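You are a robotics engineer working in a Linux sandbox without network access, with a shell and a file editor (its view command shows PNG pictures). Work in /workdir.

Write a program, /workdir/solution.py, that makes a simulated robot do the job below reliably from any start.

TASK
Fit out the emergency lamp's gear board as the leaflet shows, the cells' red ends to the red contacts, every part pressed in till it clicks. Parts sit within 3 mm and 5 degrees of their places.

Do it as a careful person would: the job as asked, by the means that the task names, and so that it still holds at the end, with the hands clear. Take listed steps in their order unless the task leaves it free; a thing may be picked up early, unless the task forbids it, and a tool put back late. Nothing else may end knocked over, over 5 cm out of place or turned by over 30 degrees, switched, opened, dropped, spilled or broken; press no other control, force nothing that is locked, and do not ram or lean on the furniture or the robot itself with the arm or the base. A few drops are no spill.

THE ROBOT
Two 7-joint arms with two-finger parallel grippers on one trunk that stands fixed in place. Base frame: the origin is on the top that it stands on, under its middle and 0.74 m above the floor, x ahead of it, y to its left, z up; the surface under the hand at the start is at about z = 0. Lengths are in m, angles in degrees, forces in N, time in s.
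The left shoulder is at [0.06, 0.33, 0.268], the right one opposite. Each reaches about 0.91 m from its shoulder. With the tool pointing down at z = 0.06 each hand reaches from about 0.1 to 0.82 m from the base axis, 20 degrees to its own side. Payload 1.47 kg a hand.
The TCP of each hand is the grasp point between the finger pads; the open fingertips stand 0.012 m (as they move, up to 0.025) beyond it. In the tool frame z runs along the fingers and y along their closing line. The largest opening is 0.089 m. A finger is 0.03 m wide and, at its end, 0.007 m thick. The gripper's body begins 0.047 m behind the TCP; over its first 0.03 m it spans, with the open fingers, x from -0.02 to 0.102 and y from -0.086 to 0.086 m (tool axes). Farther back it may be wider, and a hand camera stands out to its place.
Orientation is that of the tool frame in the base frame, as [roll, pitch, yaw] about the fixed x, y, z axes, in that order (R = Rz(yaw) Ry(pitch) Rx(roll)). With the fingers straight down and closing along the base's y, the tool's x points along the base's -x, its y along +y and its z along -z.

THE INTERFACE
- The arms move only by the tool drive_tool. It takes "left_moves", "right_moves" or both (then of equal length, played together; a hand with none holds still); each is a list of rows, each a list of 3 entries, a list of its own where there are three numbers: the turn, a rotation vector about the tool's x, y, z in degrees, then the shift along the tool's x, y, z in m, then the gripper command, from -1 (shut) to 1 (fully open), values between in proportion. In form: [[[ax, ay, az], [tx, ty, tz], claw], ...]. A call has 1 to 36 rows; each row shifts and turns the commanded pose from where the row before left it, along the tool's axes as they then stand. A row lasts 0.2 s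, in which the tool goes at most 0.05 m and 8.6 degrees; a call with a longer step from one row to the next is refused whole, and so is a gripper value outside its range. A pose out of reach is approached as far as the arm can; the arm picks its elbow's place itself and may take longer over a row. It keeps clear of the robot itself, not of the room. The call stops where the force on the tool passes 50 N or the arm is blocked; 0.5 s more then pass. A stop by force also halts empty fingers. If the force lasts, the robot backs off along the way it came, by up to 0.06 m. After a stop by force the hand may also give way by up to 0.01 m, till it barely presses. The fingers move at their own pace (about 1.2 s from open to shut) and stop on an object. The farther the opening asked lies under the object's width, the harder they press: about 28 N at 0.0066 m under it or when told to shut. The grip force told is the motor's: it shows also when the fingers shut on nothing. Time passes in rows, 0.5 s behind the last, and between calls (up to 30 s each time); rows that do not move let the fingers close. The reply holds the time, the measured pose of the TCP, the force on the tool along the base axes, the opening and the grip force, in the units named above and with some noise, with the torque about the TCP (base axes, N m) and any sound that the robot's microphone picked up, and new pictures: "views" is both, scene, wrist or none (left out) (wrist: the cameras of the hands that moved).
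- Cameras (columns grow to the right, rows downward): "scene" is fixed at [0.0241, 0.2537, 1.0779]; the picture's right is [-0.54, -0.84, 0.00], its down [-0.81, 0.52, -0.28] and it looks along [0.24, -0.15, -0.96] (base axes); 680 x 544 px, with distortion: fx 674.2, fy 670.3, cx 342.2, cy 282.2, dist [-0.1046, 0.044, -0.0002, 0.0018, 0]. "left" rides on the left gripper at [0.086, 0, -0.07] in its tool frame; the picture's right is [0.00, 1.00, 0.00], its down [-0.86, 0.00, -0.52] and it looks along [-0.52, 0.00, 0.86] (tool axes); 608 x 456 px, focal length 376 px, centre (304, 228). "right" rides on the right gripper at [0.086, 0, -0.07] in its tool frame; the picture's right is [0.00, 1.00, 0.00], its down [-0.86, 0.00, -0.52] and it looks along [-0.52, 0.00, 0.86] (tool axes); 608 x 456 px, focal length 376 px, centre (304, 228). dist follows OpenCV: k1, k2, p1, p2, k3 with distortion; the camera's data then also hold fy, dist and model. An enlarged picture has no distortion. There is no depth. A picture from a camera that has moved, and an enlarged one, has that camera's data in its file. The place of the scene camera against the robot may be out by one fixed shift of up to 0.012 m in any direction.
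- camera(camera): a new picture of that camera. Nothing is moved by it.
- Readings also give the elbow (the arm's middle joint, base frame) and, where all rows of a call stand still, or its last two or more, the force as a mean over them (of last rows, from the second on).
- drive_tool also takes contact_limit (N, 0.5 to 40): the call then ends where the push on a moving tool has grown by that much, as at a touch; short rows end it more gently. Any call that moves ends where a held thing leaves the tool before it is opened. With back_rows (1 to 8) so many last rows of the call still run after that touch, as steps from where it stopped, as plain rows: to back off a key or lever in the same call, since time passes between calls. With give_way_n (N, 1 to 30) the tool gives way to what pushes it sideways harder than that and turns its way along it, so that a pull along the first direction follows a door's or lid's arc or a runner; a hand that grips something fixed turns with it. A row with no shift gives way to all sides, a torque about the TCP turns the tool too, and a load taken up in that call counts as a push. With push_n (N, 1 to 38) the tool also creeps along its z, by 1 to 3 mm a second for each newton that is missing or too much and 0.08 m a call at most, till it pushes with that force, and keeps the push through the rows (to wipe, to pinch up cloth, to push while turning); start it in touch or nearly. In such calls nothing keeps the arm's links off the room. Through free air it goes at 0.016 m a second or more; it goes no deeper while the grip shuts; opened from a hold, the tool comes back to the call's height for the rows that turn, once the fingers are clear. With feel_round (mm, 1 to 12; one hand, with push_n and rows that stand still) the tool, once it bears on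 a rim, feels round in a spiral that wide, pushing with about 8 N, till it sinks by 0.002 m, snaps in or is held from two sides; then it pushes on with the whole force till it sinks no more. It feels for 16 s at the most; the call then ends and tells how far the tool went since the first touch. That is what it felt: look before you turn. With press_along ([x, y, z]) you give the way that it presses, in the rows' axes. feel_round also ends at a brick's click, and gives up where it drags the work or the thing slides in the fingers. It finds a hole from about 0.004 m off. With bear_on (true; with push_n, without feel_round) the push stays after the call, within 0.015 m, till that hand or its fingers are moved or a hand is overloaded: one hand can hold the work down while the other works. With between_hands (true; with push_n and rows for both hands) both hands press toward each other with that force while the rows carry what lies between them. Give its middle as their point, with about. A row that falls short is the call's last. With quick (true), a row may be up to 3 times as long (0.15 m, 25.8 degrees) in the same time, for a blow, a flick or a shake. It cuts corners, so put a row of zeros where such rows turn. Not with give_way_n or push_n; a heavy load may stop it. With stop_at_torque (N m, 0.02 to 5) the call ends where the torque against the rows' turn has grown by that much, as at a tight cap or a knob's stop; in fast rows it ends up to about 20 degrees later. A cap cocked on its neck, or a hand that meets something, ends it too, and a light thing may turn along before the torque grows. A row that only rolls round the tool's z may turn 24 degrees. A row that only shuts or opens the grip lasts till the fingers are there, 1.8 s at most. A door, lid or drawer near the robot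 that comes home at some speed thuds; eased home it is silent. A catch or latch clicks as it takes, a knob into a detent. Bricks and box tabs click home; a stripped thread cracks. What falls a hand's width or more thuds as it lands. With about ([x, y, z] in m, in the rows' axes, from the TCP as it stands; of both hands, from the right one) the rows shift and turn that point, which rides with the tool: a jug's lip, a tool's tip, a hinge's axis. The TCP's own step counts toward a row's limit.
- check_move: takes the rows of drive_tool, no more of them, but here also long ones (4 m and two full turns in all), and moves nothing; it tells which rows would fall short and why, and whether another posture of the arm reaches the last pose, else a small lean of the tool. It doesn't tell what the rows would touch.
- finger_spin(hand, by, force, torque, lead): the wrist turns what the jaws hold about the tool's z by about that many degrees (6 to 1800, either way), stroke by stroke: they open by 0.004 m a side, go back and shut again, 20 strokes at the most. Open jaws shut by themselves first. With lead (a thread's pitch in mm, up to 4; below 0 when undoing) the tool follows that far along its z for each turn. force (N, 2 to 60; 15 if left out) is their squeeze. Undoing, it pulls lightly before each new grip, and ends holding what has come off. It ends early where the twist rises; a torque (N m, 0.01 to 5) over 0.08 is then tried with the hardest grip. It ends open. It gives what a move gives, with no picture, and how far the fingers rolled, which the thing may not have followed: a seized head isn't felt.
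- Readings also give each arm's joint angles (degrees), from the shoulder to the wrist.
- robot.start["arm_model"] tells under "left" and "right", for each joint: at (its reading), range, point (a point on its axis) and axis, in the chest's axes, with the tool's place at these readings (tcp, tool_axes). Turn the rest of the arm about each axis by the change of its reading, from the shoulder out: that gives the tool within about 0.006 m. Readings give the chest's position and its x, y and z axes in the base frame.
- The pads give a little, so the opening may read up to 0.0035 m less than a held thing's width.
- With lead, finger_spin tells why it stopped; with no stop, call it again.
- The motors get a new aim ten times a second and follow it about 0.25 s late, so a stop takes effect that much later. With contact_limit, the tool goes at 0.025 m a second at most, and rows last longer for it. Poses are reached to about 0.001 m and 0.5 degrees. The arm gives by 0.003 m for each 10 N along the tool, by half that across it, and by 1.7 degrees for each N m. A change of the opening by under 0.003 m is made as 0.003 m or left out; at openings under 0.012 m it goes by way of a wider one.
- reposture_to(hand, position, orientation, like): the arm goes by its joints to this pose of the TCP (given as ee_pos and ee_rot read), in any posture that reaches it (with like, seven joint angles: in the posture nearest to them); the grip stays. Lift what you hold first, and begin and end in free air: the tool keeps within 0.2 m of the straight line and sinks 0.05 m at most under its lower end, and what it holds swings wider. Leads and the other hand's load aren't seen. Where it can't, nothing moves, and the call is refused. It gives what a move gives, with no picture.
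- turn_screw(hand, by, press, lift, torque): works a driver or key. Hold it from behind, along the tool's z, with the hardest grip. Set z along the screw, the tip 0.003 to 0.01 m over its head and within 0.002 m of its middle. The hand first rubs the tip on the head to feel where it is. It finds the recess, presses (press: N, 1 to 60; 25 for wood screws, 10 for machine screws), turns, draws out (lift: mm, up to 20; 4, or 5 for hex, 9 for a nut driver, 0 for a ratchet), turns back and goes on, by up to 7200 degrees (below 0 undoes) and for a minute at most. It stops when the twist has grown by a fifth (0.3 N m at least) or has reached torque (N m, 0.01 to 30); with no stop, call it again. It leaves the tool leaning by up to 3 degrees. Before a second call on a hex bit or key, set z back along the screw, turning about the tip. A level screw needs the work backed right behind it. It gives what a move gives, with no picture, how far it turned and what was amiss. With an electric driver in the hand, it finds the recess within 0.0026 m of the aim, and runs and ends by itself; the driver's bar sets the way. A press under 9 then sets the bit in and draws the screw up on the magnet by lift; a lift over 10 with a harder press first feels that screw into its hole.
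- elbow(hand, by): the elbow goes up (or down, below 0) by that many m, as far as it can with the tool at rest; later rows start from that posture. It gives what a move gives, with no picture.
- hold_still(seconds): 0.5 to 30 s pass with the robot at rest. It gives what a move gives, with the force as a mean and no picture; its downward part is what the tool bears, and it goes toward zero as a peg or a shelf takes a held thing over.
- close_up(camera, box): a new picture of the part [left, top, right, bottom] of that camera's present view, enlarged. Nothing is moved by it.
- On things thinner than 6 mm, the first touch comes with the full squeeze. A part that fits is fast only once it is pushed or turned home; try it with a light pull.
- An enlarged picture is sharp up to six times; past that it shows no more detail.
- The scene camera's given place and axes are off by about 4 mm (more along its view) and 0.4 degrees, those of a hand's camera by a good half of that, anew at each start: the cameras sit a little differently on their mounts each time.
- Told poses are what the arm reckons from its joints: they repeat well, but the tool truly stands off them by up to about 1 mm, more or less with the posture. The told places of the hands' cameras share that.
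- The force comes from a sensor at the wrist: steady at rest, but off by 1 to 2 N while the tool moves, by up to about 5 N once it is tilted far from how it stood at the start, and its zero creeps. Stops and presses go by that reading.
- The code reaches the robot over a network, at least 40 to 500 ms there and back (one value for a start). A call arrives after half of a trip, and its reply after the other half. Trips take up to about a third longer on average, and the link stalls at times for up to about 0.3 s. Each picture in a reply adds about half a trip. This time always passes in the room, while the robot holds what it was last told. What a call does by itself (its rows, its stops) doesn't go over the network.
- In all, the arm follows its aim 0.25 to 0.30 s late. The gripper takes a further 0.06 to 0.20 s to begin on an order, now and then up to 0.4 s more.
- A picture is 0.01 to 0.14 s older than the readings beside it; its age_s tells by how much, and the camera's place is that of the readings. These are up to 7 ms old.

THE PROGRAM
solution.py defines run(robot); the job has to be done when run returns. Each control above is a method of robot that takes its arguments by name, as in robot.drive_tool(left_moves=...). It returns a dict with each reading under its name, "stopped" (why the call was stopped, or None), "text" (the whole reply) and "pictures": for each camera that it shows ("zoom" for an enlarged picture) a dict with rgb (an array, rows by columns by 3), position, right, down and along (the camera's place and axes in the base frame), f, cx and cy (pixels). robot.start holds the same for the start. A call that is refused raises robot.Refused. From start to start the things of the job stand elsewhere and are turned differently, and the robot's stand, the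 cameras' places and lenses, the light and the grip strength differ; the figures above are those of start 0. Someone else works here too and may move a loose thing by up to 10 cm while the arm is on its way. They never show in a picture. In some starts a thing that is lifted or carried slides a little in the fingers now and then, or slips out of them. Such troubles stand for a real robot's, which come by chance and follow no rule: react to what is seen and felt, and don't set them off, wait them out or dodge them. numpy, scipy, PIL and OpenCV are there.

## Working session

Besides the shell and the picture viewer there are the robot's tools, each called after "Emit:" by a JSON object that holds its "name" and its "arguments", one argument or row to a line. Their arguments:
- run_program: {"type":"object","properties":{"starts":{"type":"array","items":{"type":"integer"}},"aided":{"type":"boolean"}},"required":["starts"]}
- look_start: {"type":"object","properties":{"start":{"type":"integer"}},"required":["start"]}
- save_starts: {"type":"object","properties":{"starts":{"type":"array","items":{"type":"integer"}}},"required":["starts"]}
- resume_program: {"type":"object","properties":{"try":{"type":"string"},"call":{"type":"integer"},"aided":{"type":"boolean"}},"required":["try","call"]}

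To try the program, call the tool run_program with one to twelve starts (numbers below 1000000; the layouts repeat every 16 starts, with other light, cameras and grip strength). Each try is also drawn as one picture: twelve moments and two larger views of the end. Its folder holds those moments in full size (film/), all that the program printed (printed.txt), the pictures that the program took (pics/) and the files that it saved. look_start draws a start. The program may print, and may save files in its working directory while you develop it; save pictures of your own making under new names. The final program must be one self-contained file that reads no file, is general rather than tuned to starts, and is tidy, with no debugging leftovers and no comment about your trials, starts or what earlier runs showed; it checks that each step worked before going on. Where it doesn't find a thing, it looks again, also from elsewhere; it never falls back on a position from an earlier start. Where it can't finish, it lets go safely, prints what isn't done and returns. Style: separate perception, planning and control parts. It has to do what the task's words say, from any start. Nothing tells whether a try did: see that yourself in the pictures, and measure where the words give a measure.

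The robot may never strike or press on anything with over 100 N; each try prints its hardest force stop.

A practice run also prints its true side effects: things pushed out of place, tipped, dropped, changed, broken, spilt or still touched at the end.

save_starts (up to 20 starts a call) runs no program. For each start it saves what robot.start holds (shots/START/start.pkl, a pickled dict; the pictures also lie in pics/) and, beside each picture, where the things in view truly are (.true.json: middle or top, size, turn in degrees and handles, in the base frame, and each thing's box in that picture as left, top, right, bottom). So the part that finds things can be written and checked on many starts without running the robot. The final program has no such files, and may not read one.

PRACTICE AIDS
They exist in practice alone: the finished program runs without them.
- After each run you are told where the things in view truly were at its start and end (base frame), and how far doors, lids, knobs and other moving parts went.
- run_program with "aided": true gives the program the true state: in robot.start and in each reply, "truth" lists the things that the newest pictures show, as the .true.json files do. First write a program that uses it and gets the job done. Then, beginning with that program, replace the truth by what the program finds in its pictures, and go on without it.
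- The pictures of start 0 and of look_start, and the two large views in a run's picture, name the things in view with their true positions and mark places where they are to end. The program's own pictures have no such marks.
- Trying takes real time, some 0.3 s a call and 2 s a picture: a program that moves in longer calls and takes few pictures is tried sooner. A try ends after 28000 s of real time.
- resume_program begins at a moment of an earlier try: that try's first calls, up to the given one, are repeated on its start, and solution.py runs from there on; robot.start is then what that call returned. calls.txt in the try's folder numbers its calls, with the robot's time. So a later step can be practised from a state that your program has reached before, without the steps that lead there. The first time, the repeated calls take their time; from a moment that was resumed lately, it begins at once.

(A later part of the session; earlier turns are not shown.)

```bash
cd /workdir; cat src/45_planner.py
```

```text
FULL_OPENING, SHUT = 0.0888, 0.0
RELEASE_GAP = 5 * MM
CARRY_HEIGHT = 0.068   # of the lowest point of the hand and its load
TRANSIT_FLOOR = 0.050  # nothing on the bench is higher
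OPEN_FINGERS = finger_balls(FULL_OPENING)
LEANS = np.arange(-30, 61, 15) * DEG
SIDLING_LEANS = np.array([-38, -30, 30, 38, 45, 52, 60]) * DEG


class Setback(Exception):
    """A step went wrong in a way that another try may put right."""


class NoWay(Setback):
    """No route was found, or the arm would not take it."""


@dataclass(eq=False)
class Grasp:
    thing: Thing
    hold: np.ndarray  # the tool's pose in the part's frame
    width: float
    lean: float
    cost: float

    def __post_init__(self):
        self.pose = self.thing.pose @ self.hold


@dataclass(eq=False)
class Transfer:
    """How an arm takes a part to a goal, with the postures from which it goes down at either end."""
    arm: "Arm"
    grasp: Grasp
    entry: np.ndarray  # where the hand comes down before it slides to the grasp
    opening: float
    goal: np.ndarray
    over_part: np.ndarray
    over_goal: np.ndarray
    cost: float
    to_seat: bool = False


@dataclass(frozen=True)
class Approach:
    """How the hand gets to a grasp."""
    gaps: tuple = (14 * MM, 8 * MM)  # by how much its fingers may be opened beyond the part's width
    jostling: bool = False           # it may brush other loose parts
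    sidling: bool = False            # it leans away from an arm's foot and slides in from that side
    tight: bool = False              # it takes a wedged part by whatever corner stands out


APPROACHES = (Approach(), Approach(jostling=True), Approach((8 * MM,), sidling=True),
              Approach((FULL_OPENING,), sidling=True), Approach((8 * MM, 4 * MM), jostling=True, tight=True))


@lru_cache(maxsize=64)
def finger_points(opening):
    """Points all over the fingers, without their links."""
    solids = finger_solids(opening)
    return np.vstack([np.r_[solid.corners, solid.edges(4 * MM)[:, 0], solid.spots(6 * MM)[:, 0]]
                      for solid in solids[:3] + solids[4:7]])


@lru_cache(maxsize=None)
def bearing_points(kind, axis):
    """The points of a part on which pads that close along this axis can bear."""
    body = kind.shape.solids[0].corners
    on_line = kind.round_about not in (None, axis)
    return np.array(list(itertools.product(*(
        [0.0] if k == axis or on_line and k != kind.round_about
        else np.arange(body[:, k].min() + 1 * MM, body[:, k].max(), (1 if on_line else 2) * MM) for k in range(3)))))


def grip_heights(thing, up, tight):
    """Heights of the fingertips over the part's lowest side, the best first."""
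    kind = thing.kind
    lowest = kind.grip_height if up[2] > 0 or kind.round_about == 0 else 2.5 * MM
    if kind.round_about == 0:
        return [lowest, lowest + 2 * MM][:1 + thing.is_perched]
    if tight:
        return list(np.arange(lowest, abs(kind.shape.size @ up) - 3.5 * MM, 2 * MM))
    return [lowest, lowest + 5 * MM, lowest + 10 * MM] if up[2] < 1 or thing.is_perched else [lowest]


def grasps_of(thing, leans=LEANS, offsets=np.linspace(-1, 1, 9), spin_step=30 * DEG, tight=False):
    """The ways to pinch a part from above, with the fingertips clear of what it stands on."""
    kind, size = thing.kind, thing.kind.shape.size
    roll = inverse(thing.pose) @ levelled(thing)
    upward = (thing.pose @ roll)[2, :3]
    top = np.abs(upward).argmax()
    up = np.eye(3)[top] * np.sign(upward[top])
    heights = grip_heights(thing, up, tight)
    spins = turn("z", np.arange(0, 89 * DEG, spin_step)) if kind.round_about == top else [roll]
    for axis in (k for k in range(3) if k != top and size[k] < 0.07):
        points, tip = bearing_points(kind, axis), tip_reach(size[axis])
        farthest = max(0.35 * size[3 - top - axis], 13 * MM)
        closings, awkward = np.outer((1, -1), np.eye(3)[axis]), axis != 1 and kind.round_about != top
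        for closing, lean, offset, height in itertools.product(closings, leans, offsets, heights):
            ahead = np.cross(up, closing)
            low_corner = max(FINGER_WIDTH / 2 * abs(np.sin(lean)) - kind.let_go_at / 2, 0)
            tips = ahead * offset * farthest + up * (height + low_corner - size[top] / 2)
            plumb = make_pose(Rotation.from_matrix(np.transpose([ahead, closing, -up])), tips)
            hold = plumb @ turn("y", lean) @ shift(z=-tip)
            x, _, z = apply(inverse(hold), points).T
            borne = ((np.abs(x) < FINGER_WIDTH / 2) & (z < tip - 1.5 * MM)).sum()
            if borne >= (4 if tight or kind.round_about == top else 8):
                cost = abs(lean) / (15 * DEG) + 1.2 * abs(offset) + 12 / min(borne, 24)
                cost += 2 * awkward + heights.index(height)
                yield from (Grasp(thing, spin @ hold, size[axis], lean, cost) for spin in spins)


def load_balls(load):
    """Balls round a part that is given in the tool frame."""
    size = load.kind.shape.size
    radius = norm(np.sort(size)[:2]) / 2
    end = np.eye(3)[size.argmax()] * max(size.max() / 2 - 0.6 * radius, 0)
    return capsule_balls(apply(load.pose, end), apply(load.pose, -end), radius)


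def hand_balls(opening, load=None):
    return np.vstack([finger_balls(opening), load_balls(load)]) if load else finger_balls(opening)


def at_carry_height(tool, opening, load=None):
    points = np.vstack([finger_points(opening)] + ([apply(load.pose, load.kind.shape.corners)] if load else []))
    return raised(tool, CARRY_HEIGHT - apply(tool, points)[:, 2].min())


def entry_for(tool, sidling):
    """Where a hand comes down before it slides to its grasp between the pads' planes."""
    way = tool[:3, 2] * [-1, -1, 0] if sidling else [0, 0, 1] - tool[2, 1] * tool[:3, 1]
    return shift(*unit(way) * 25 * MM) @ tool


def looking_at(target, distance, heading, lean):
    """The tool pose from which the camera has the target a little above the middle of its picture."""
    tool = hand_pose((0, 0, 0), heading, lean)
    return shift(*(target - apply(tool @ CAMERA_MOUNT, unit([0, -0.1, 1]) * distance))) @ tool


SEARCH_VIEWS = np.array([looking_at(np.array([x, y, 0]), 0.33, heading, 20 * DEG)
                         for x in np.arange(0.1, 0.55, 0.1) for y in np.arange(-0.5, 0.65, 0.1)
                         for heading in circle(8)])


def discomfort(joints):
    """How far postures are from those that the arm keeps to by itself."""
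    bent = np.abs(joints) / DEG
    return bent[:, 2] / 200 + bent[:, 4] / 60 + np.maximum(bent[:, 6] - 135, 0) / 30


def joint_travel(first, second):
    return norm((first - second) * [1, 1, 0.7, 1, 0.5, 0.5, 0.3])


class Planner:
    """Chooses grasps, postures, viewpoints and routes that keep clear of the room and of the robot."""

    def __init__(self, bench, arms, scene_camera):
        self.bench, self.arms = bench, arms
        self.fixed_balls = np.vstack([TRUNK_BALLS, np.r_[scene_camera, 0.09]])
        self.collars = [FOOT_COLLAR.moved(shift(*arm.chain.shoulder[:2])) for arm in arms]
        self.random = np.random.default_rng(0)
        self.failed_grasps, self.view_uses = [], np.zeros(len(SEARCH_VIEWS))
        self.parked = {}
        for arm in arms:
            outward = np.sign(arm.chain.shoulder[1])
            joints = arm.chain.postures(hand_pose(arm.chain.shoulder + [0.22, 0.04 * outward, 0.26], 0.0))
            self.parked[arm] = joints[discomfort(joints).argmin()]

    def other(self, arm):
        return self.arms[1 - self.arms.index(arm)]

    def robot_balls(self, looking):
        """All of the robot that can get in the way of this arm's camera."""
        rows = [TRUNK_BALLS]
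        for arm in self.arms:
            centres, radii, links = arm.chain.balls(arm.joints, finger_balls(arm.width))
            rows.append(np.c_[centres, radii][(links < 6) | (arm is not looking)])
        return np.vstack(rows)

    def room(self, arm, joints, extra, hand_floor=TRANSIT_FLOOR, other_joints=None):
        """For each posture, the room to spare at the bench, the walls, the leaflet, the trunk, the other arm,
        the arm itself, and the postures that it has refused.
        """
        centres, radii, links = arm.chain.balls(joints, extra)
        moving, other = links > 1, self.other(arm)
        other_balls = other.chain.balls(self.parked[other] if other_joints is None else other_joints, OPEN_FINGERS)

        def gap(chosen, distances):
            return (distances.reshape(len(joints), -1) - radii[chosen]).min(1)

        def gap_to_balls(chosen, other_centres, other_radii):
            return gap(chosen, (cdist(centres[:, chosen].reshape(-1, 3), other_centres) - other_radii).min(1))

        first, second = np.nonzero(links[:, None] - links > np.where(links[:, None] == 7, 1, 2))
        apart = norm(centres[:, first] - centres[:, second]) - radii[second] - np.where(links[first] == 7, 0.022, 0.005)
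        from_refused = joint_travel(joints[:, None], np.reshape(arm.refused, (-1, 7))).min(1, initial=np.pi)
        return np.c_[gap(moving, centres[:, moving, 2] - np.where(links[moving] < 7, TRANSIT_FLOOR, hand_floor)),
                     gap(moving, (self.bench.walls - centres[:, moving, :2]).min(-1)) - 0.03,
                     gap(moving, self.bench.leaflet.distance(centres[:, moving])) - 0.012,
                     gap_to_balls(moving, self.fixed_balls[:, :3], self.fixed_balls[:, 3]) - 0.005,
                     gap_to_balls(moving, *other_balls[:2]) - 0.022,
                     gap(first, apart),
                     0.1 * (from_refused - 12 * DEG)]

    def posture(self, arm, tool, extra, down_to=None, spare=0.0):
        """The best posture for a pose, with so much room to spare, and its cost; or None.

        The arm must be free to go down from there to another pose.
        """
        lowest, floor = (tool, TRANSIT_FLOOR) if down_to is None else (down_to, -1.0)
        found = arm.chain.postures(lowest)
        found = found[discomfort(found).argsort()[:48:2]]
        rounds = [(found[:1], 0), (found[1:], 0)]
        if arm.is_near(tool):
            present, reached = arm.chain.followed(arm.joints[None], lowest)
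            rounds.insert(0, (present[reached], -1.5))
        best = None, np.inf
        for lower, bonus in rounds:
            if len(lower) and discomfort(lower).min() + bonus < best[1] - 0.05:
                upper, reached = arm.chain.followed(lower, tool)
                high, low = self.room(arm, upper, extra), self.room(arm, lower, extra, hand_floor=floor)
                room = np.minimum(high, low)[:, 1:].min(1)
                cost = discomfort(lower) + bonus + np.maximum(0.025 - room, 0) * 60 + np.maximum(0.005 - room, 0) * 400
                cost[~reached | (room < spare) | (low[:, 0] < 0)] = np.inf
                best = min(best, (upper[cost.argmin()], cost.min()), key=lambda choice: choice[1])
        return best if np.isfinite(best[1]) else None

    def hand_fits(self, tool, opening, ignored=(), foot_gap=6.5 * MM, gap=1.2 * MM):
        """Whether the hand at this pose keeps off the table, the things on it and the arms' feet."""
        tips, body = apply(tool, finger_points(opening)), apply(tool, HAND_BALLS[:, :3])
        if tips[:, 2].min() < 1 * MM or (body[:, 2] - HAND_BALLS[:, 3]).min() < 14 * MM:
            return False
        if min(collar.distance(tips).min() for collar in self.collars) < foot_gap:
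            return False
        low = body[:, 2] - HAND_BALLS[:, 3] < TRANSIT_FLOOR
        return self.bench.is_clear(tips, gap, ignored) and all(
            self.bench.is_clear(centre[None], radius, ignored) for centre, radius in zip(body[low], HAND_BALLS[low, 3]))

    def work_posture(self, arm, tool, opening, load=None, sidling=False):
        """The posture at carry height from which the arm goes down to this pose, and its cost, or None."""
        over = at_carry_height(entry_for(tool, sidling), opening, load)
        return self.posture(arm, over, hand_balls(opening, load), down_to=tool, spare=-6 * MM * sidling)

    def posture_over(self, arm, tool):
        """The posture from which the arm can lower its load to this pose and let go of it there."""
        posture = self.work_posture(arm, tool, arm.width + RELEASE_GAP, arm.load)
        if not posture:
            raise Setback("it can't be brought there as it is held")
        return posture[0]

    def resting_place(self, arm):
        """A pose on bare table for the part that the arm holds and the posture over it; failing that, straight down."""
        held, options = arm.held, []
        pose = make_pose(squaring(levelled(held)) * rotation_of(held.pose), (0, 0, 0))
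        pose = raised(pose, -apply(pose, held.kind.shape.corners)[:, 2].min())
        for spot, heading in itertools.product(self.bench.free_spots(held.kind.shape.radius + 25 * MM), circle(8)):
            goal = shift(*spot) @ turn("z", heading) @ pose
            posture = self.work_posture(arm, goal @ inverse(arm.load.pose), arm.width, arm.load)
            if posture:
                options.append((posture[1] + joint_travel(arm.joints, posture[0]), goal, posture[0]))
        below = raised(held.pose, -apply(held.pose, held.kind.shape.corners)[:, 2].min())
        return min(options, key=lambda option: option[0], default=(0, below, arm.joints))[1:]

    def press_posture(self, arm, top):
        """An arm, a pose that has its shut fingertips on this point, and the posture over it; the nearest first."""
        options = [(2 * (presser is not arm) + abs(lean) / 8 + abs(spin) / 90, presser, lean * DEG, spin * DEG)
                   for presser in self.arms for lean in (0, 15, -15, 30) for spin in range(-150, 181, 30)]
        best, choice = np.inf, None
        for cost, presser, lean, spin in sorted(options, key=lambda option: option[0]):
            from_low_corner = shift(np.sign(lean) * FINGER_WIDTH / 2, 0, -tip_reach(SHUT))
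            tool = hand_pose(top, heading_of(arm.aim) + spin, lean) @ from_low_corner
            pushing = shift(*presser.chain.downward(tool, 14 * MM)) @ tool
            posture = (cost + 1 < best and self.hand_fits(raised(tool, 1 * MM), SHUT)
                       and self.posture(presser, at_carry_height(tool, SHUT), hand_balls(SHUT), down_to=pushing))
            if posture and cost + posture[1] < best:
                best, choice = cost + posture[1], (presser, tool, posture[0])
        if choice is None:
            raise Setback("no hand gets at its top")
        return choice

    def views_round(self, arm, target, distance):
        """Postures that look at a target from three sides, in the order in which the wrist passes them."""
        found = [self.posture(arm, looking_at(target, distance, heading, 10 * DEG), OPEN_FINGERS, spare=8 * MM)
                 for heading in circle(18)]
        way = -np.sign(arm.joints[6] or 1)
        postures = sorted((posture[0] for posture in found if posture), key=lambda joints: way * joints[6])
        return [postures[k * len(postures) // 6] for k in (1, 3, 5)] if len(postures) >= 3 else postures

    def search_view(self, interest):
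        """The arm and the posture from which a camera sees most of what is of interest, or None."""
        x, y, depth = np.moveaxis(apply(inverse(SEARCH_VIEWS @ CAMERA_MOUNT), SEARCH_GRID), -1, 0)
        seen = (depth < SHARP_RANGE) & (np.abs(x) < 0.75 * depth) & (y > -0.55 * depth) & (y < 0.12 * depth)
        gains = seen @ interest / (1 + self.view_uses)
        choices = []
        for index in np.argsort(-gains):
            for arm in self.arms:
                posture = self.posture(arm, SEARCH_VIEWS[index], OPEN_FINGERS, spare=8 * MM)
                if posture:
                    effort = posture[1] + joint_travel(arm.joints, posture[0]) + 2 * self.other(arm).at_work
                    choices.append((gains[index] / (8 + effort), index, arm, posture[0]))
            if len(choices) >= 10:
                break
        if not choices:
            return None
        _, index, arm, joints = max(choices, key=lambda choice: choice[0])
        self.view_uses[index] += 1
        return arm, joints

    def route(self, arm, goal):
        """Postures that lead the arm to the goal, nowhere with less room than at either end or than is ample."""
        start, extra = arm.joints, hand_balls(arm.width, arm.load)

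        def room(joints):
            return self.room(arm, joints, extra, other_joints=self.other(arm).joints)

        def free(first, second):
            count = 2 + int(joint_travel(first, second) / (2 * DEG))
            return (room(np.linspace(first, second, count)) > least).all()

        least = np.minimum(room(np.array([start, goal])).min(0) - 3 * MM, [0.0, 0.01, 0.02, 0.02, 0.02, 0.015, 0.0])
        if free(start, goal):
            return [goal]
        count = 300
        shares = self.random.uniform(-0.3, 1.3, (count, 2)).clip(0, 1)[:, [0, 0, 0, 0, 0, 0, 1]]
        detours = self.random.normal(size=(count, 7)) * self.random.uniform(3, 35, (count, 1)) * DEG
        detours[:, 5] = detours[:, 5] / 3 - detours[:, 1] - detours[:, 3]
        nodes = (start + shares * (goal - start) + detours).clip(*(arm.chain.limits + [8 * DEG, -8 * DEG]).T)
        nodes = np.vstack([start, goal, nodes[(room(nodes) > least + 5 * MM).all(1)][:90]])
        lengths, checked = joint_travel(nodes[:, None], nodes) + 0.15, set()
        while True:
            before = dijkstra(lengths, indices=1, return_predecessors=True)[1]
            if before[0] < 0:
                raise NoWay(f"no free way for the {arm.side} arm")
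            path = [0]
            while path[-1] != 1:
                path.append(before[path[-1]])
            for first, second in zip(path, path[1:]):
                if (first, second) not in checked and not free(nodes[first], nodes[second]):
                    lengths[first, second] = lengths[second, first] = 0
                    break
                checked.add((first, second))
            else:
                return list(nodes[path[1:]])


class TransferSearch:
    """Looks for the best way to bring a part to its seat, straight or by way of a new grasp."""

    def __init__(self, planner, seat):
        self.planner, self.bench, self.kind = planner, planner.bench, seat.kind
        self.seat_poses = raised(self.bench.board.pose @ seat.pose, seat.kind.let_go_at) @ seat.kind.alike
        self.known = {}

    def best(self, things, may_detour):
        """The best transfer of any of these parts, or None. The later approaches are last resorts."""
        for approach in APPROACHES:
            grasps = self._grasps(things, approach)
            direct = self._cheapest(self._to_seat(grasps), approach)
            if direct and (direct.cost < 6 or not may_detour):
                return replace(direct, to_seat=True)
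            grasps = [grasp for grasp in grasps if self._once(self._opening, grasp.pose, grasp, approach)]
            detour = self._cheapest(self._to_table(grasps), approach) if grasps else None
            if direct or detour:
                return detour if not direct or detour and detour.cost < direct.cost else replace(direct, to_seat=True)
        return None

    def _grasps(self, things, approach):
        """The grasps of these parts, dearer where the part is in doubt or the grasp has failed before."""
        sampling = dict(leans=SIDLING_LEANS, spin_step=10 * DEG) if approach.sidling else {}
        if approach.tight:
            sampling = dict(offsets=np.linspace(-1.8, 1.8, 19), spin_step=15 * DEG, tight=True)
        grasps = [grasp for thing in things for grasp in grasps_of(thing, **sampling)]
        for grasp in grasps:
            failures = sum(np.all(np.less(gap_between(grasp.pose, pose), (5 * MM, 10 * DEG)))
                           for pose in self.planner.failed_grasps)
            grasp.cost += 2 * (1 - grasp.thing.trust) + 3 * failures
        return grasps

    def _to_seat(self, grasps):
        return [(grasp.cost, grasp, self.seat_poses) for grasp in grasps if tilt_of(levelled(grasp.thing)) < 35 * DEG]

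    def _onward_cost(self, pose):
        """What it would cost to bring the part to its seat from this pose on the table."""
        grasps = [grasp for grasp in grasps_of(Thing(self.kind, pose), [0.0], [0, 1]) if grasp.cost < 2]
        onward = self._cheapest(self._to_seat(grasps), Approach(jostling=True))
        return min(onward.cost, 5) if onward else 5

    def _to_table(self, grasps):
        """Ways to set a part down on bare table, turned toward upright; it may topple the last few degrees."""
        kind, options = self.kind, []
        spots = self.bench.free_spots(kind.shape.radius + 25 * MM)
        places = [shift(*spot) @ turn("z", heading) for spot in spots for heading in circle(12)]
        is_round = kind.round_about == 2
        onward = [0 if is_round else self._onward_cost(raised(place, kind.shape.size[2] / 2)) for place in places]
        nearly_quarter = (60 if is_round else 78) * DEG
        for grasp, swing in itertools.product(grasps, (0, np.pi / 2, -np.pi / 2, nearly_quarter, -nearly_quarter)):
            if not LEANS[0] - 4 * DEG < grasp.lean + swing < LEANS[-1] + 4 * DEG:
                continue
            resting = hand_pose((0, 0, 0), 0.0, grasp.lean + np.sign(swing) * np.pi / 2) @ inverse(grasp.hold)
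            tool = hand_pose((0, 0, 0), 0.0, grasp.lean + swing)
            part, quarters_left = tool @ inverse(grasp.hold), round(tilt_of(resting) / (np.pi / 2))
            bottom = apply(part, kind.shape.corners)[:, 2].min()
            lowest = min(bottom, apply(tool, finger_points(grasp.width))[:, 2].min() - 2 * MM)
            cost = grasp.cost + (bottom - lowest) / (2 * MM) + (0 < abs(swing) < np.pi / 2) + 12 * quarters_left
            part = shift(-part[0, 3], -part[1, 3], -lowest) @ part
            part = part if quarters_left else turn("z", -heading_of(resting)) @ part
            options += [(cost + later, grasp, [place @ part]) for place, later in zip(places, onward)]
        return options

    def _once(self, function, tool, *arguments):
        key = (function, tool.round(4).tobytes(), *arguments)
            self.known[key] = function(tool, *arguments)

    def _opening(self, tool, grasp, approach):
        ignored = self.bench.loose + [grasp.thing] if approach.jostling else [grasp.thing]
        gap = (0.3 if approach.tight else 1.2) * MM
        if not self.planner.hand_fits(tool, grasp.width, ignored, 0.5 * MM, gap):
            return None
        poses = (tool, entry_for(tool, approach.sidling))[:1 + approach.sidling]
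        return next((opening for opening in np.minimum(grasp.width + np.array(approach.gaps), FULL_OPENING)
                     if all(self.planner.hand_fits(pose, opening, ignored, gap=gap) for pose in poses)), None)

    def _posture(self, tool, arm, opening, sidling=False):
        return self.planner.work_posture(arm, tool, opening, sidling=sidling)

    def _cheapest(self, options, approach):
        """Among the cheapest workable options of (cost, grasp, goals), the one that suits an arm best."""
        best, limit = None, np.inf
        for cost, grasp, goals in sorted(options, key=lambda option: option[0]):
            if cost > limit:
                break
            opening = self._once(self._opening, grasp.pose, grasp, approach)
            for arm in self.planner.arms if opening else ():
                over_part = self._once(self._posture, grasp.pose, arm, opening, approach.sidling)
                for goal in goals if over_part else ():
                    tool, release = goal @ grasp.hold, grasp.width + RELEASE_GAP
                    over_goal = self._once(self._posture, tool, arm, release)
                    if over_goal and self._once(self.planner.hand_fits, tool, release, (grasp.thing,)):
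                        way = joint_travel(arm.joints, over_part[0]) + joint_travel(over_part[0], over_goal[0])
                        total = cost + over_part[1] + over_goal[1] + 0.3 * way + (opening < grasp.width + 10 * MM)
                        limit = min(limit, max(cost + 0.2, total - 2))
                        if best is None or total < best.cost:
                            best = Transfer(arm, grasp, entry_for(grasp.pose, approach.sidling), opening, goal,
                                            over_part[0], over_goal[0], total)
        return best
```

```bash
cd /workdir; cat src/35_bench.py; head -60 runs/036_start76/notes.txt; ls runs/036_start76/pics | head -30
```

```text
# =============================================================================
# Perception: what is known of the bench
# =============================================================================

MAP_STEP, MAP_CORNER = 5 * MM, np.array([-0.1, -0.8])
MAP = np.stack(np.meshgrid(np.arange(200), np.arange(340), 0, indexing="ij"), -1)[:, :, 0] * MAP_STEP
MAP[..., :2] += MAP_CORNER
WORK_AREA = np.array([[-0.03, -0.62], [0.66, 0.72]])
SEARCH_GRID = MAP[::5, ::5].reshape(-1, 3)
FOOT_RADIUS = 0.068
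SHARP_RANGE = 0.42  # the farthest distance at which small parts can be told apart

# Until the leaflet has been seen, all the room in which it may stand is kept clear.
LEAFLET_ZONE = Solid(apply(shift(0.44), LEAFLET.corners * [1.3, 1.7, 1]))


def map_values(grid, points):
    index = np.rint((points[..., :2] - MAP_CORNER) / MAP_STEP).astype(int).clip(0, np.array(grid.shape) - 1)
    return grid[index[..., 0], index[..., 1]]


def nearness(place, spread):
    """For each point of the search grid, 1 at the place, falling off round it."""
    return np.exp(-norm((SEARCH_GRID - place) / spread) ** 2)


def behind_balls(balls, eye, points):
    """Which points have a ball between them and the eye."""
    rays, centres = unit(points - eye), balls[:, :3] - eye
    along = (rays @ centres.T).clip(0, norm(points - eye)[:, None])
    return (norm(centres) ** 2 - 2 * along * (rays @ centres.T) + along ** 2 < balls[:, 3] ** 2).any(1)


class LeafletFinder:
    """Sums up, over the views, how well each pose of the leaflet puts its pale face against the table's green."""

    def __init__(self):
        x, y, heading = np.meshgrid(np.arange(0.38, 0.6, 5 * MM), np.arange(-0.25, 0.25, 5 * MM), np.arange(-10, 11, 2))
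        self.places = np.c_[x.ravel(), y.ravel(), heading.ravel() * DEG]
        self.votes = np.zeros((len(self.places), 3))  # for its lower edge and its two ends

    def _rim(self, inset):
        """For each pose, points so far inside the face's lower edge (14 of them) and its ends (4 each)."""
        lower = [(inset, y) for y in np.linspace(-0.95, 0.95, 14) * LEAFLET_HALF_WIDTH]
        ends = [(up, side * (LEAFLET_HALF_WIDTH - inset)) for side in (-1, 1) for up in (0.015, 0.03, 0.045, 0.06)]
        x, y, heading = self.places.T
        return apply(shift(x, y) @ turn("z", heading), [up * LEAFLET_SLOPE + [0, y, 0] for up, y in lower + ends])

    def take_in(self, view):
        """The leaflet, once its lower edge and one of its ends have shown."""
        inner, outer = view.project(self._rim(6 * MM)), view.project(self._rim(-6 * MM))
        shown = view.read(view.free, inner) & view.read(view.free, outer)
        borne_out = view.read(view.masks["white"], inner) & view.read(view.masks["green"], outer)
        self.votes += np.add.reduceat(shown * np.where(borne_out, 1, -0.5), [0, 14, 18], axis=1)
        scores = self.votes.sum(1)
        best = scores > scores.max() - 1
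        lower, *ends = self.votes[best].mean(0)
        x, y, heading = self.places[best].mean(0)
        return LEAFLET.moved(shift(x, y) @ turn("z", heading)) if lower >= 8 and max(ends) >= 3 else None


class Bench:
    """The board, the loose parts, the leaflet and the walls, as the views so far have shown them."""

    def __init__(self, feet):
        self.feet = np.array(feet)[:, :2]                # where the robot stands on the table
        self.steps_done = 0
        self.board, self.loose, self.leaflet = None, [], LEAFLET_ZONE
        self.missing = None                              # the part last missed, as it was last known
        self.astray = set()                              # kinds of which one may lie on its side
        self.mirages = []                                # what looked like a part from afar, but not from close by
        self.walls = np.array([0.65, 0.50])              # the room is free at least up to this x and y
        self.table, self.bare = np.zeros((2, *MAP.shape[:2]), bool)
        self.leaflet_finder = LeafletFinder()
        self.unsearched = np.ones(len(SEARCH_GRID))

    @property
    def leaflet_seen(self):
        return self.leaflet is not LEAFLET_ZONE

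    @property
    def kinds_left(self):
        return list(dict.fromkeys(seat.kind for seat in SEATS[self.steps_done:]))

    def parts(self, kind):
        return [thing for thing in self.loose if thing.kind is kind]

    def may_lie_at(self, points):
        """Where a thing can lie at all."""
        inside = ((points[..., :2] > WORK_AREA[0]) & (points[..., :2] < WORK_AREA[1])).all(-1)
        off_robot = norm(points[..., None, :2] - self.feet).min(-1) > FOOT_RADIUS
        return inside & off_robot & (self.leaflet.distance(points + [0, 0, 0.02]) > 0)

    def things_besides(self, *things):
        return [other for other in [self.board] + self.loose if other and other not in things]

    def lies_in(self, seat, thing):
        """Whether a part lies so in its seat that a push takes it home."""
        home = upright_over(self.board.pose @ seat.pose, thing)
        offset, angle = thing.place - place_of(home), gap_between(home, thing.pose)[1]
        return norm(offset[:2]) < 2 * MM and offset[2] < seat.kind.guided_from and angle < 5 * DEG

    def take_in(self, view, robot_balls, busy_with=()):
        """Brings everything up to date with a whole picture; while a part is in work, only the board."""
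        view.block_where(lambda eye, points: behind_balls(robot_balls, eye, points))
        if self.steps_done == 0 or not self.leaflet_seen:
            self.leaflet = self.leaflet_finder.take_in(view) or self.leaflet
        view.block_where(lambda eye, points: self.leaflet.entry(eye, points, inset=-6 * MM) < 1)
        self._chart(view)
        self._track_board(view, busy_with)
        if not busy_with:
            self._track_parts(view)
            self._mark_searched(view)

    def _chart(self, view):
        pixels, near = view.project(MAP), norm(MAP - view.eye) < 0.6
        green, tray = (view.read(large_patches(view.masks[colour] & view.free, 12000), pixels) & near
                       for colour in ("green", TRAY_COLOUR))
        self.bare = np.where(view.read(view.free, pixels) & near, green, self.bare)
        self.table |= green | tray
        for axis in (0, 1):
            spanned = np.flatnonzero(self.table.sum(1 - axis) > 20)
            self.walls[axis] = np.max(MAP_CORNER[axis] + spanned * MAP_STEP, initial=self.walls[axis])

    def _track_board(self, view, others):
        if self.board:
            if view.share_shown(self.board) < (0.15 if others else 0.4):
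                return
            board = board_in(view, self.board, others)
            if board:
                self.board = board
                return
            note("board lost", view.share_shown(self.board))
            self.lose_board()
        found = detect(view, (board_after(self.steps_done),), others, wanted=self.may_lie_at)
        self.board = found[0] if found and found[0].trust > 0.5 else None
        if self.board:
            self.loose = [thing for thing in self.loose if self.board.distance(thing.place) > 25 * MM]

    def _track_parts(self, view):
        def well_shown(thing):
            return view.share_shown(thing) > 0.9 and view.depth(thing.place) < SHARP_RANGE

        board = [self.board] if self.board else []
        expected = [thing for thing in self.loose if well_shown(thing)]
        for thing in expected:
            thing.trust /= 2
        for thing in detect(view, self.kinds_left, board, expected, self.may_lie_at, self.astray):
            if any(thing.overlaps(mirage) and thing.trust < mirage.trust + 0.15 for mirage in self.mirages):
                continue
            rivals = [other for other in self.loose + board if thing.overlaps(other)]
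            if not rivals or well_shown(thing) and self.board not in rivals:
                self.loose = [other for other in self.loose if other not in rivals] + [thing]
        self.loose = [thing for thing in self.loose if thing.trust > 0.3 and self.may_lie_at(thing.place)]

    def _mark_searched(self, view):
        pixels, near = view.project(SEARCH_GRID), view.depth(SEARCH_GRID) < SHARP_RANGE
        inner = cv2.erode(view.free.astype(np.uint8), np.ones((41, 41), np.uint8), borderValue=0) > 0
        self.unsearched[view.read(np.ones_like(view.free), pixels) & near] *= 0.6
        self.unsearched[view.read(inner, pixels) & near] *= 0.05

    def worth_searching(self):
        return self.unsearched * self.may_lie_at(SEARCH_GRID) * (SEARCH_GRID[:, :2] < self.walls + 0.1).all(1)

    def search_again(self, place):
        """Makes the whole bench worth another look, most of all round this place."""
        self.unsearched = 0.3 + 5 * nearness(place, 0.13)

    def lose_board(self):
        """Notes that the board is no longer where it was."""
        self.search_again(self.board.place)
        self.board = None

    def remove(self, thing):
        self.loose = [other for other in self.loose if other.kind is not thing.kind or not other.overlaps(thing)]

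    def give_up(self, thing):
        """Notes that a part is no longer where it was."""
        self.remove(thing)
        self.missing = thing
        self.astray.add(thing.kind)
        self.search_again(thing.place)

    def take_in_fallen(self, views, lost):
        """The part that views from several sides show near where one was lost, or None."""
        fallen = FallenSearch(views, lost, self.things_besides()).best()
        if fallen:
            self.loose = [thing for thing in self.loose if not thing.overlaps(fallen)] + [fallen]
        return fallen

    def note_step_done(self):
        self.steps_done += 1
        self.missing, self.mirages = None, []
        self.board = replace(self.board, kind=board_after(self.steps_done))
        self.loose = [thing for thing in self.loose if thing.kind in self.kinds_left]

    def is_clear(self, points, gap, ignored=()):
        """Whether all the points keep this far from the things on the bench."""
        near = [thing for thing in self.things_besides(*ignored)
                if norm(points - thing.place).min() <= gap + thing.kind.shape.radius]
        return all(thing.distance(points).min() > gap for thing in near)

    def free_spots(self, radius):
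        """A few places with bare table all round them, those in easy reach of both arms first."""
        room = ndimage.distance_transform_edt(self.bare, MAP_STEP)
        spots = SEARCH_GRID[(map_values(room, SEARCH_GRID) > radius) & (np.abs(SEARCH_GRID[:, 0] - 0.3) < 0.17)]
        spots = [spot for spot in spots if self.may_lie_at(spot) and self.is_clear(spot[None] + [0, 0, 5 * MM], radius)]
        chosen = []
        for spot in sorted(spots, key=lambda spot: norm(spot - [0.35, 0, 0]) - 2 * min(map_values(room, spot), 0.09)):
            if len(chosen) < 4 and all(norm(spot - other) > 0.07 for other in chosen):
                chosen.append(spot)
        return chosen


   5 search left []
   8 search left [('butt', 0.7)]
   8 plan left [121. 258.   6.] [ 54. -21.   2. 162.  -1.  76.  -3.] 11.4
   19 calibration 1.4 [-0.6 -0.1 -1.4  0.  -0.   0.1 -0.   0.1 -0.1  0.2  0.1 -0. ]
   19 mount [-1.5 -0.3 -3.5  0.  -0.   0. ]
   24 pick left [118.3 258.9   7.3] -79 1 0.59 lean -38 cost 10.6 True
   28 refit 0.26 [ 0.   0.  -0.3  0.  -0.3 -0. ]
   28 rival 0.35 [-2.2 -0.7 -0.9  0.2  0.6 -0. ] 0.2
Setback with the button cap: it is not between the fingers.
   28 at 
   28 plan right [118. 259.   7.] [  7.  52.  68. 135.   2.  -5. -70.] 13.0
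   41 calibration 1.2 [-0.5 -0.1 -1.2 -0.9  0.   0.1  0.  -0.  -0.1  0.1  0.1 -0. ]
   41 mount [-1.2 -0.2 -3.  -0.3  0.   0. ]
   46 plan right [119. 259.   9.] [ 33.  30.  47. 126.   4.  12. 128.] 6.7
   51 plan right [119. 258.   8.] [  6.  52.  68. 136.   3.  -7. -70.] 12.2
   56 plan right [119. 259.   9.] [ 33.  29.  47. 126.   4.  12. 128.] 6.7
   61 plan right [119. 258.   8.] [  5.  54.  69. 133.   2.   0. -75.] 11.9
   66 plan right [119. 259.   9.] [ 31.  32.  49. 123.   4.  17. 122.] 6.7
Setback with the button cap: it can't be made out.
   71 at 
   71 plan right [119. 258.   8.] [  5.  53.  69. 133.   2.   0. -75.] 12.0
   76 plan right [119. 259.   9.] [ 32.  31.  48. 124.   4.  15. 124.] 6.6
   81 plan right [120. 258.   8.] [  1.  64.  71. 136.   2.  -6. -82.] 11.3
   86 plan right [119. 259.   9.] [ 32.  31.  48. 125.   3.  14. 126.] 6.6
   91 plan right [119. 258.   8.] [  6.  52.  68. 135.   1.  -4. -70.] 11.5
   95 plan right [119. 259.   8.] [ 31.  31.  49. 124.   4.  16. 122.] 6.7
Setback with the button cap: it can't be made out.
   99 at 
   99 plan right [119. 258.   7.] [  5.  54.  69. 133.   2.  -0. -74.] 12.0
   104 plan right [119. 259.   9.] [ 31.  32.  49. 123.   4.  17. 122.] 6.7
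   109 plan right [119. 258.   8.] [  5.  53.  69. 133.   2.   1. -75.] 11.7
   114 plan right [119. 259.   9.] [ 32.  30.  48. 124.   4.  15. 124.] 6.7
   119 plan right [119. 259.   7.] [  5.  54.  69. 132.   3.   3. -77.] 12.3
   124 plan right [119. 259.   9.] [ 33.  29.  47. 126.   2.  11. 132.] 6.9
Setback with the button cap: it can't be made out.
   129 at 
   129 plan right [119. 258.   8.] [  6.  52.  68. 136.   2.  -7. -70.] 11.8
   134 plan right [119. 259.   8.] [ 30.  31.  49. 124.   3.  15. 124.] 6.7
   139 plan right [119. 258.   8.] [  5.  53.  69. 134.   1.  -2. -72.] 11.9
   143 plan right [119. 259.   9.] [ 32.  30.  48. 125.   3.  14. 126.] 6.6
   147 plan right [119. 258.   8.] [  6.  53.  69. 135.   3.  -4. -72.] 11.7
   152 plan right [119. 259.   9.] [ 31.  32.  49. 123.   4.  16. 122.] 6.7
Setback with the button cap: it can't be made out.
   157 at 
   157 plan right [119. 258.   8.] [  5.  54.  69. 133.   1.   0. -75.] 12.1
   162 plan right [119. 259.   9.] [ 32.  30.  48. 124.   4.  14. 124.] 6.7
   166 plan right [120. 258.   8.] [  1.  64.  71. 136.   2.  -7. -82.] 11.3
   171 plan right [119. 259.   8.] [ 32.  30.  47. 125.   3.  14. 126.] 6.6
   176 plan right [119. 258.   8.] [  5.  54.  69. 132.   1.   2. -75.] 12.0
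   181 plan right [119. 259.   9.] [ 31.  32.  49. 123.   4.  17. 120.] 6.8
Setback with the button cap: it can't be made out.
   185 at 
   185 plan right [119. 258.   8.] [  5.  54.  69. 132.   1.   1. -75.] 12.0
   189 plan right [119. 259.   9.] [ 30.  32.  49. 123.   3.  17. 122.] 6.7
   194 plan right [119. 258.   8.] [  5.  53.  68. 134.   1.  -2. -72.] 11.8
   199 plan right [119. 259.   9.] [ 32.  30.  48. 125.   3.  13. 128.] 6.6
   204 plan right [119. 259.   8.] [  6.  53.  68. 135.   1.  -6. -70.] 11.9
   209 plan right [119. 259.   8.] [ 31.  31.  48. 124.   4.  16. 122.] 6.7
Setback with the button cap: it can't be made out.
   213 at 
000_left.json
000_left.png
000_right.json
000_right.png
000_scene.json
000_scene.png
006_left.json
006_left.png
010_left.json
010_left.png
015_left.json
015_left.png
019_left.json
019_left.png
024_left.json
024_left.png
031_left.json
031_left.png
036_zoom.json
036_zoom.png
045_right.json
045_right.png
049_right.json
049_right.png
053_right.json
053_right.png
060_right.json
060_right.png
066_right.json
066_right.png
```

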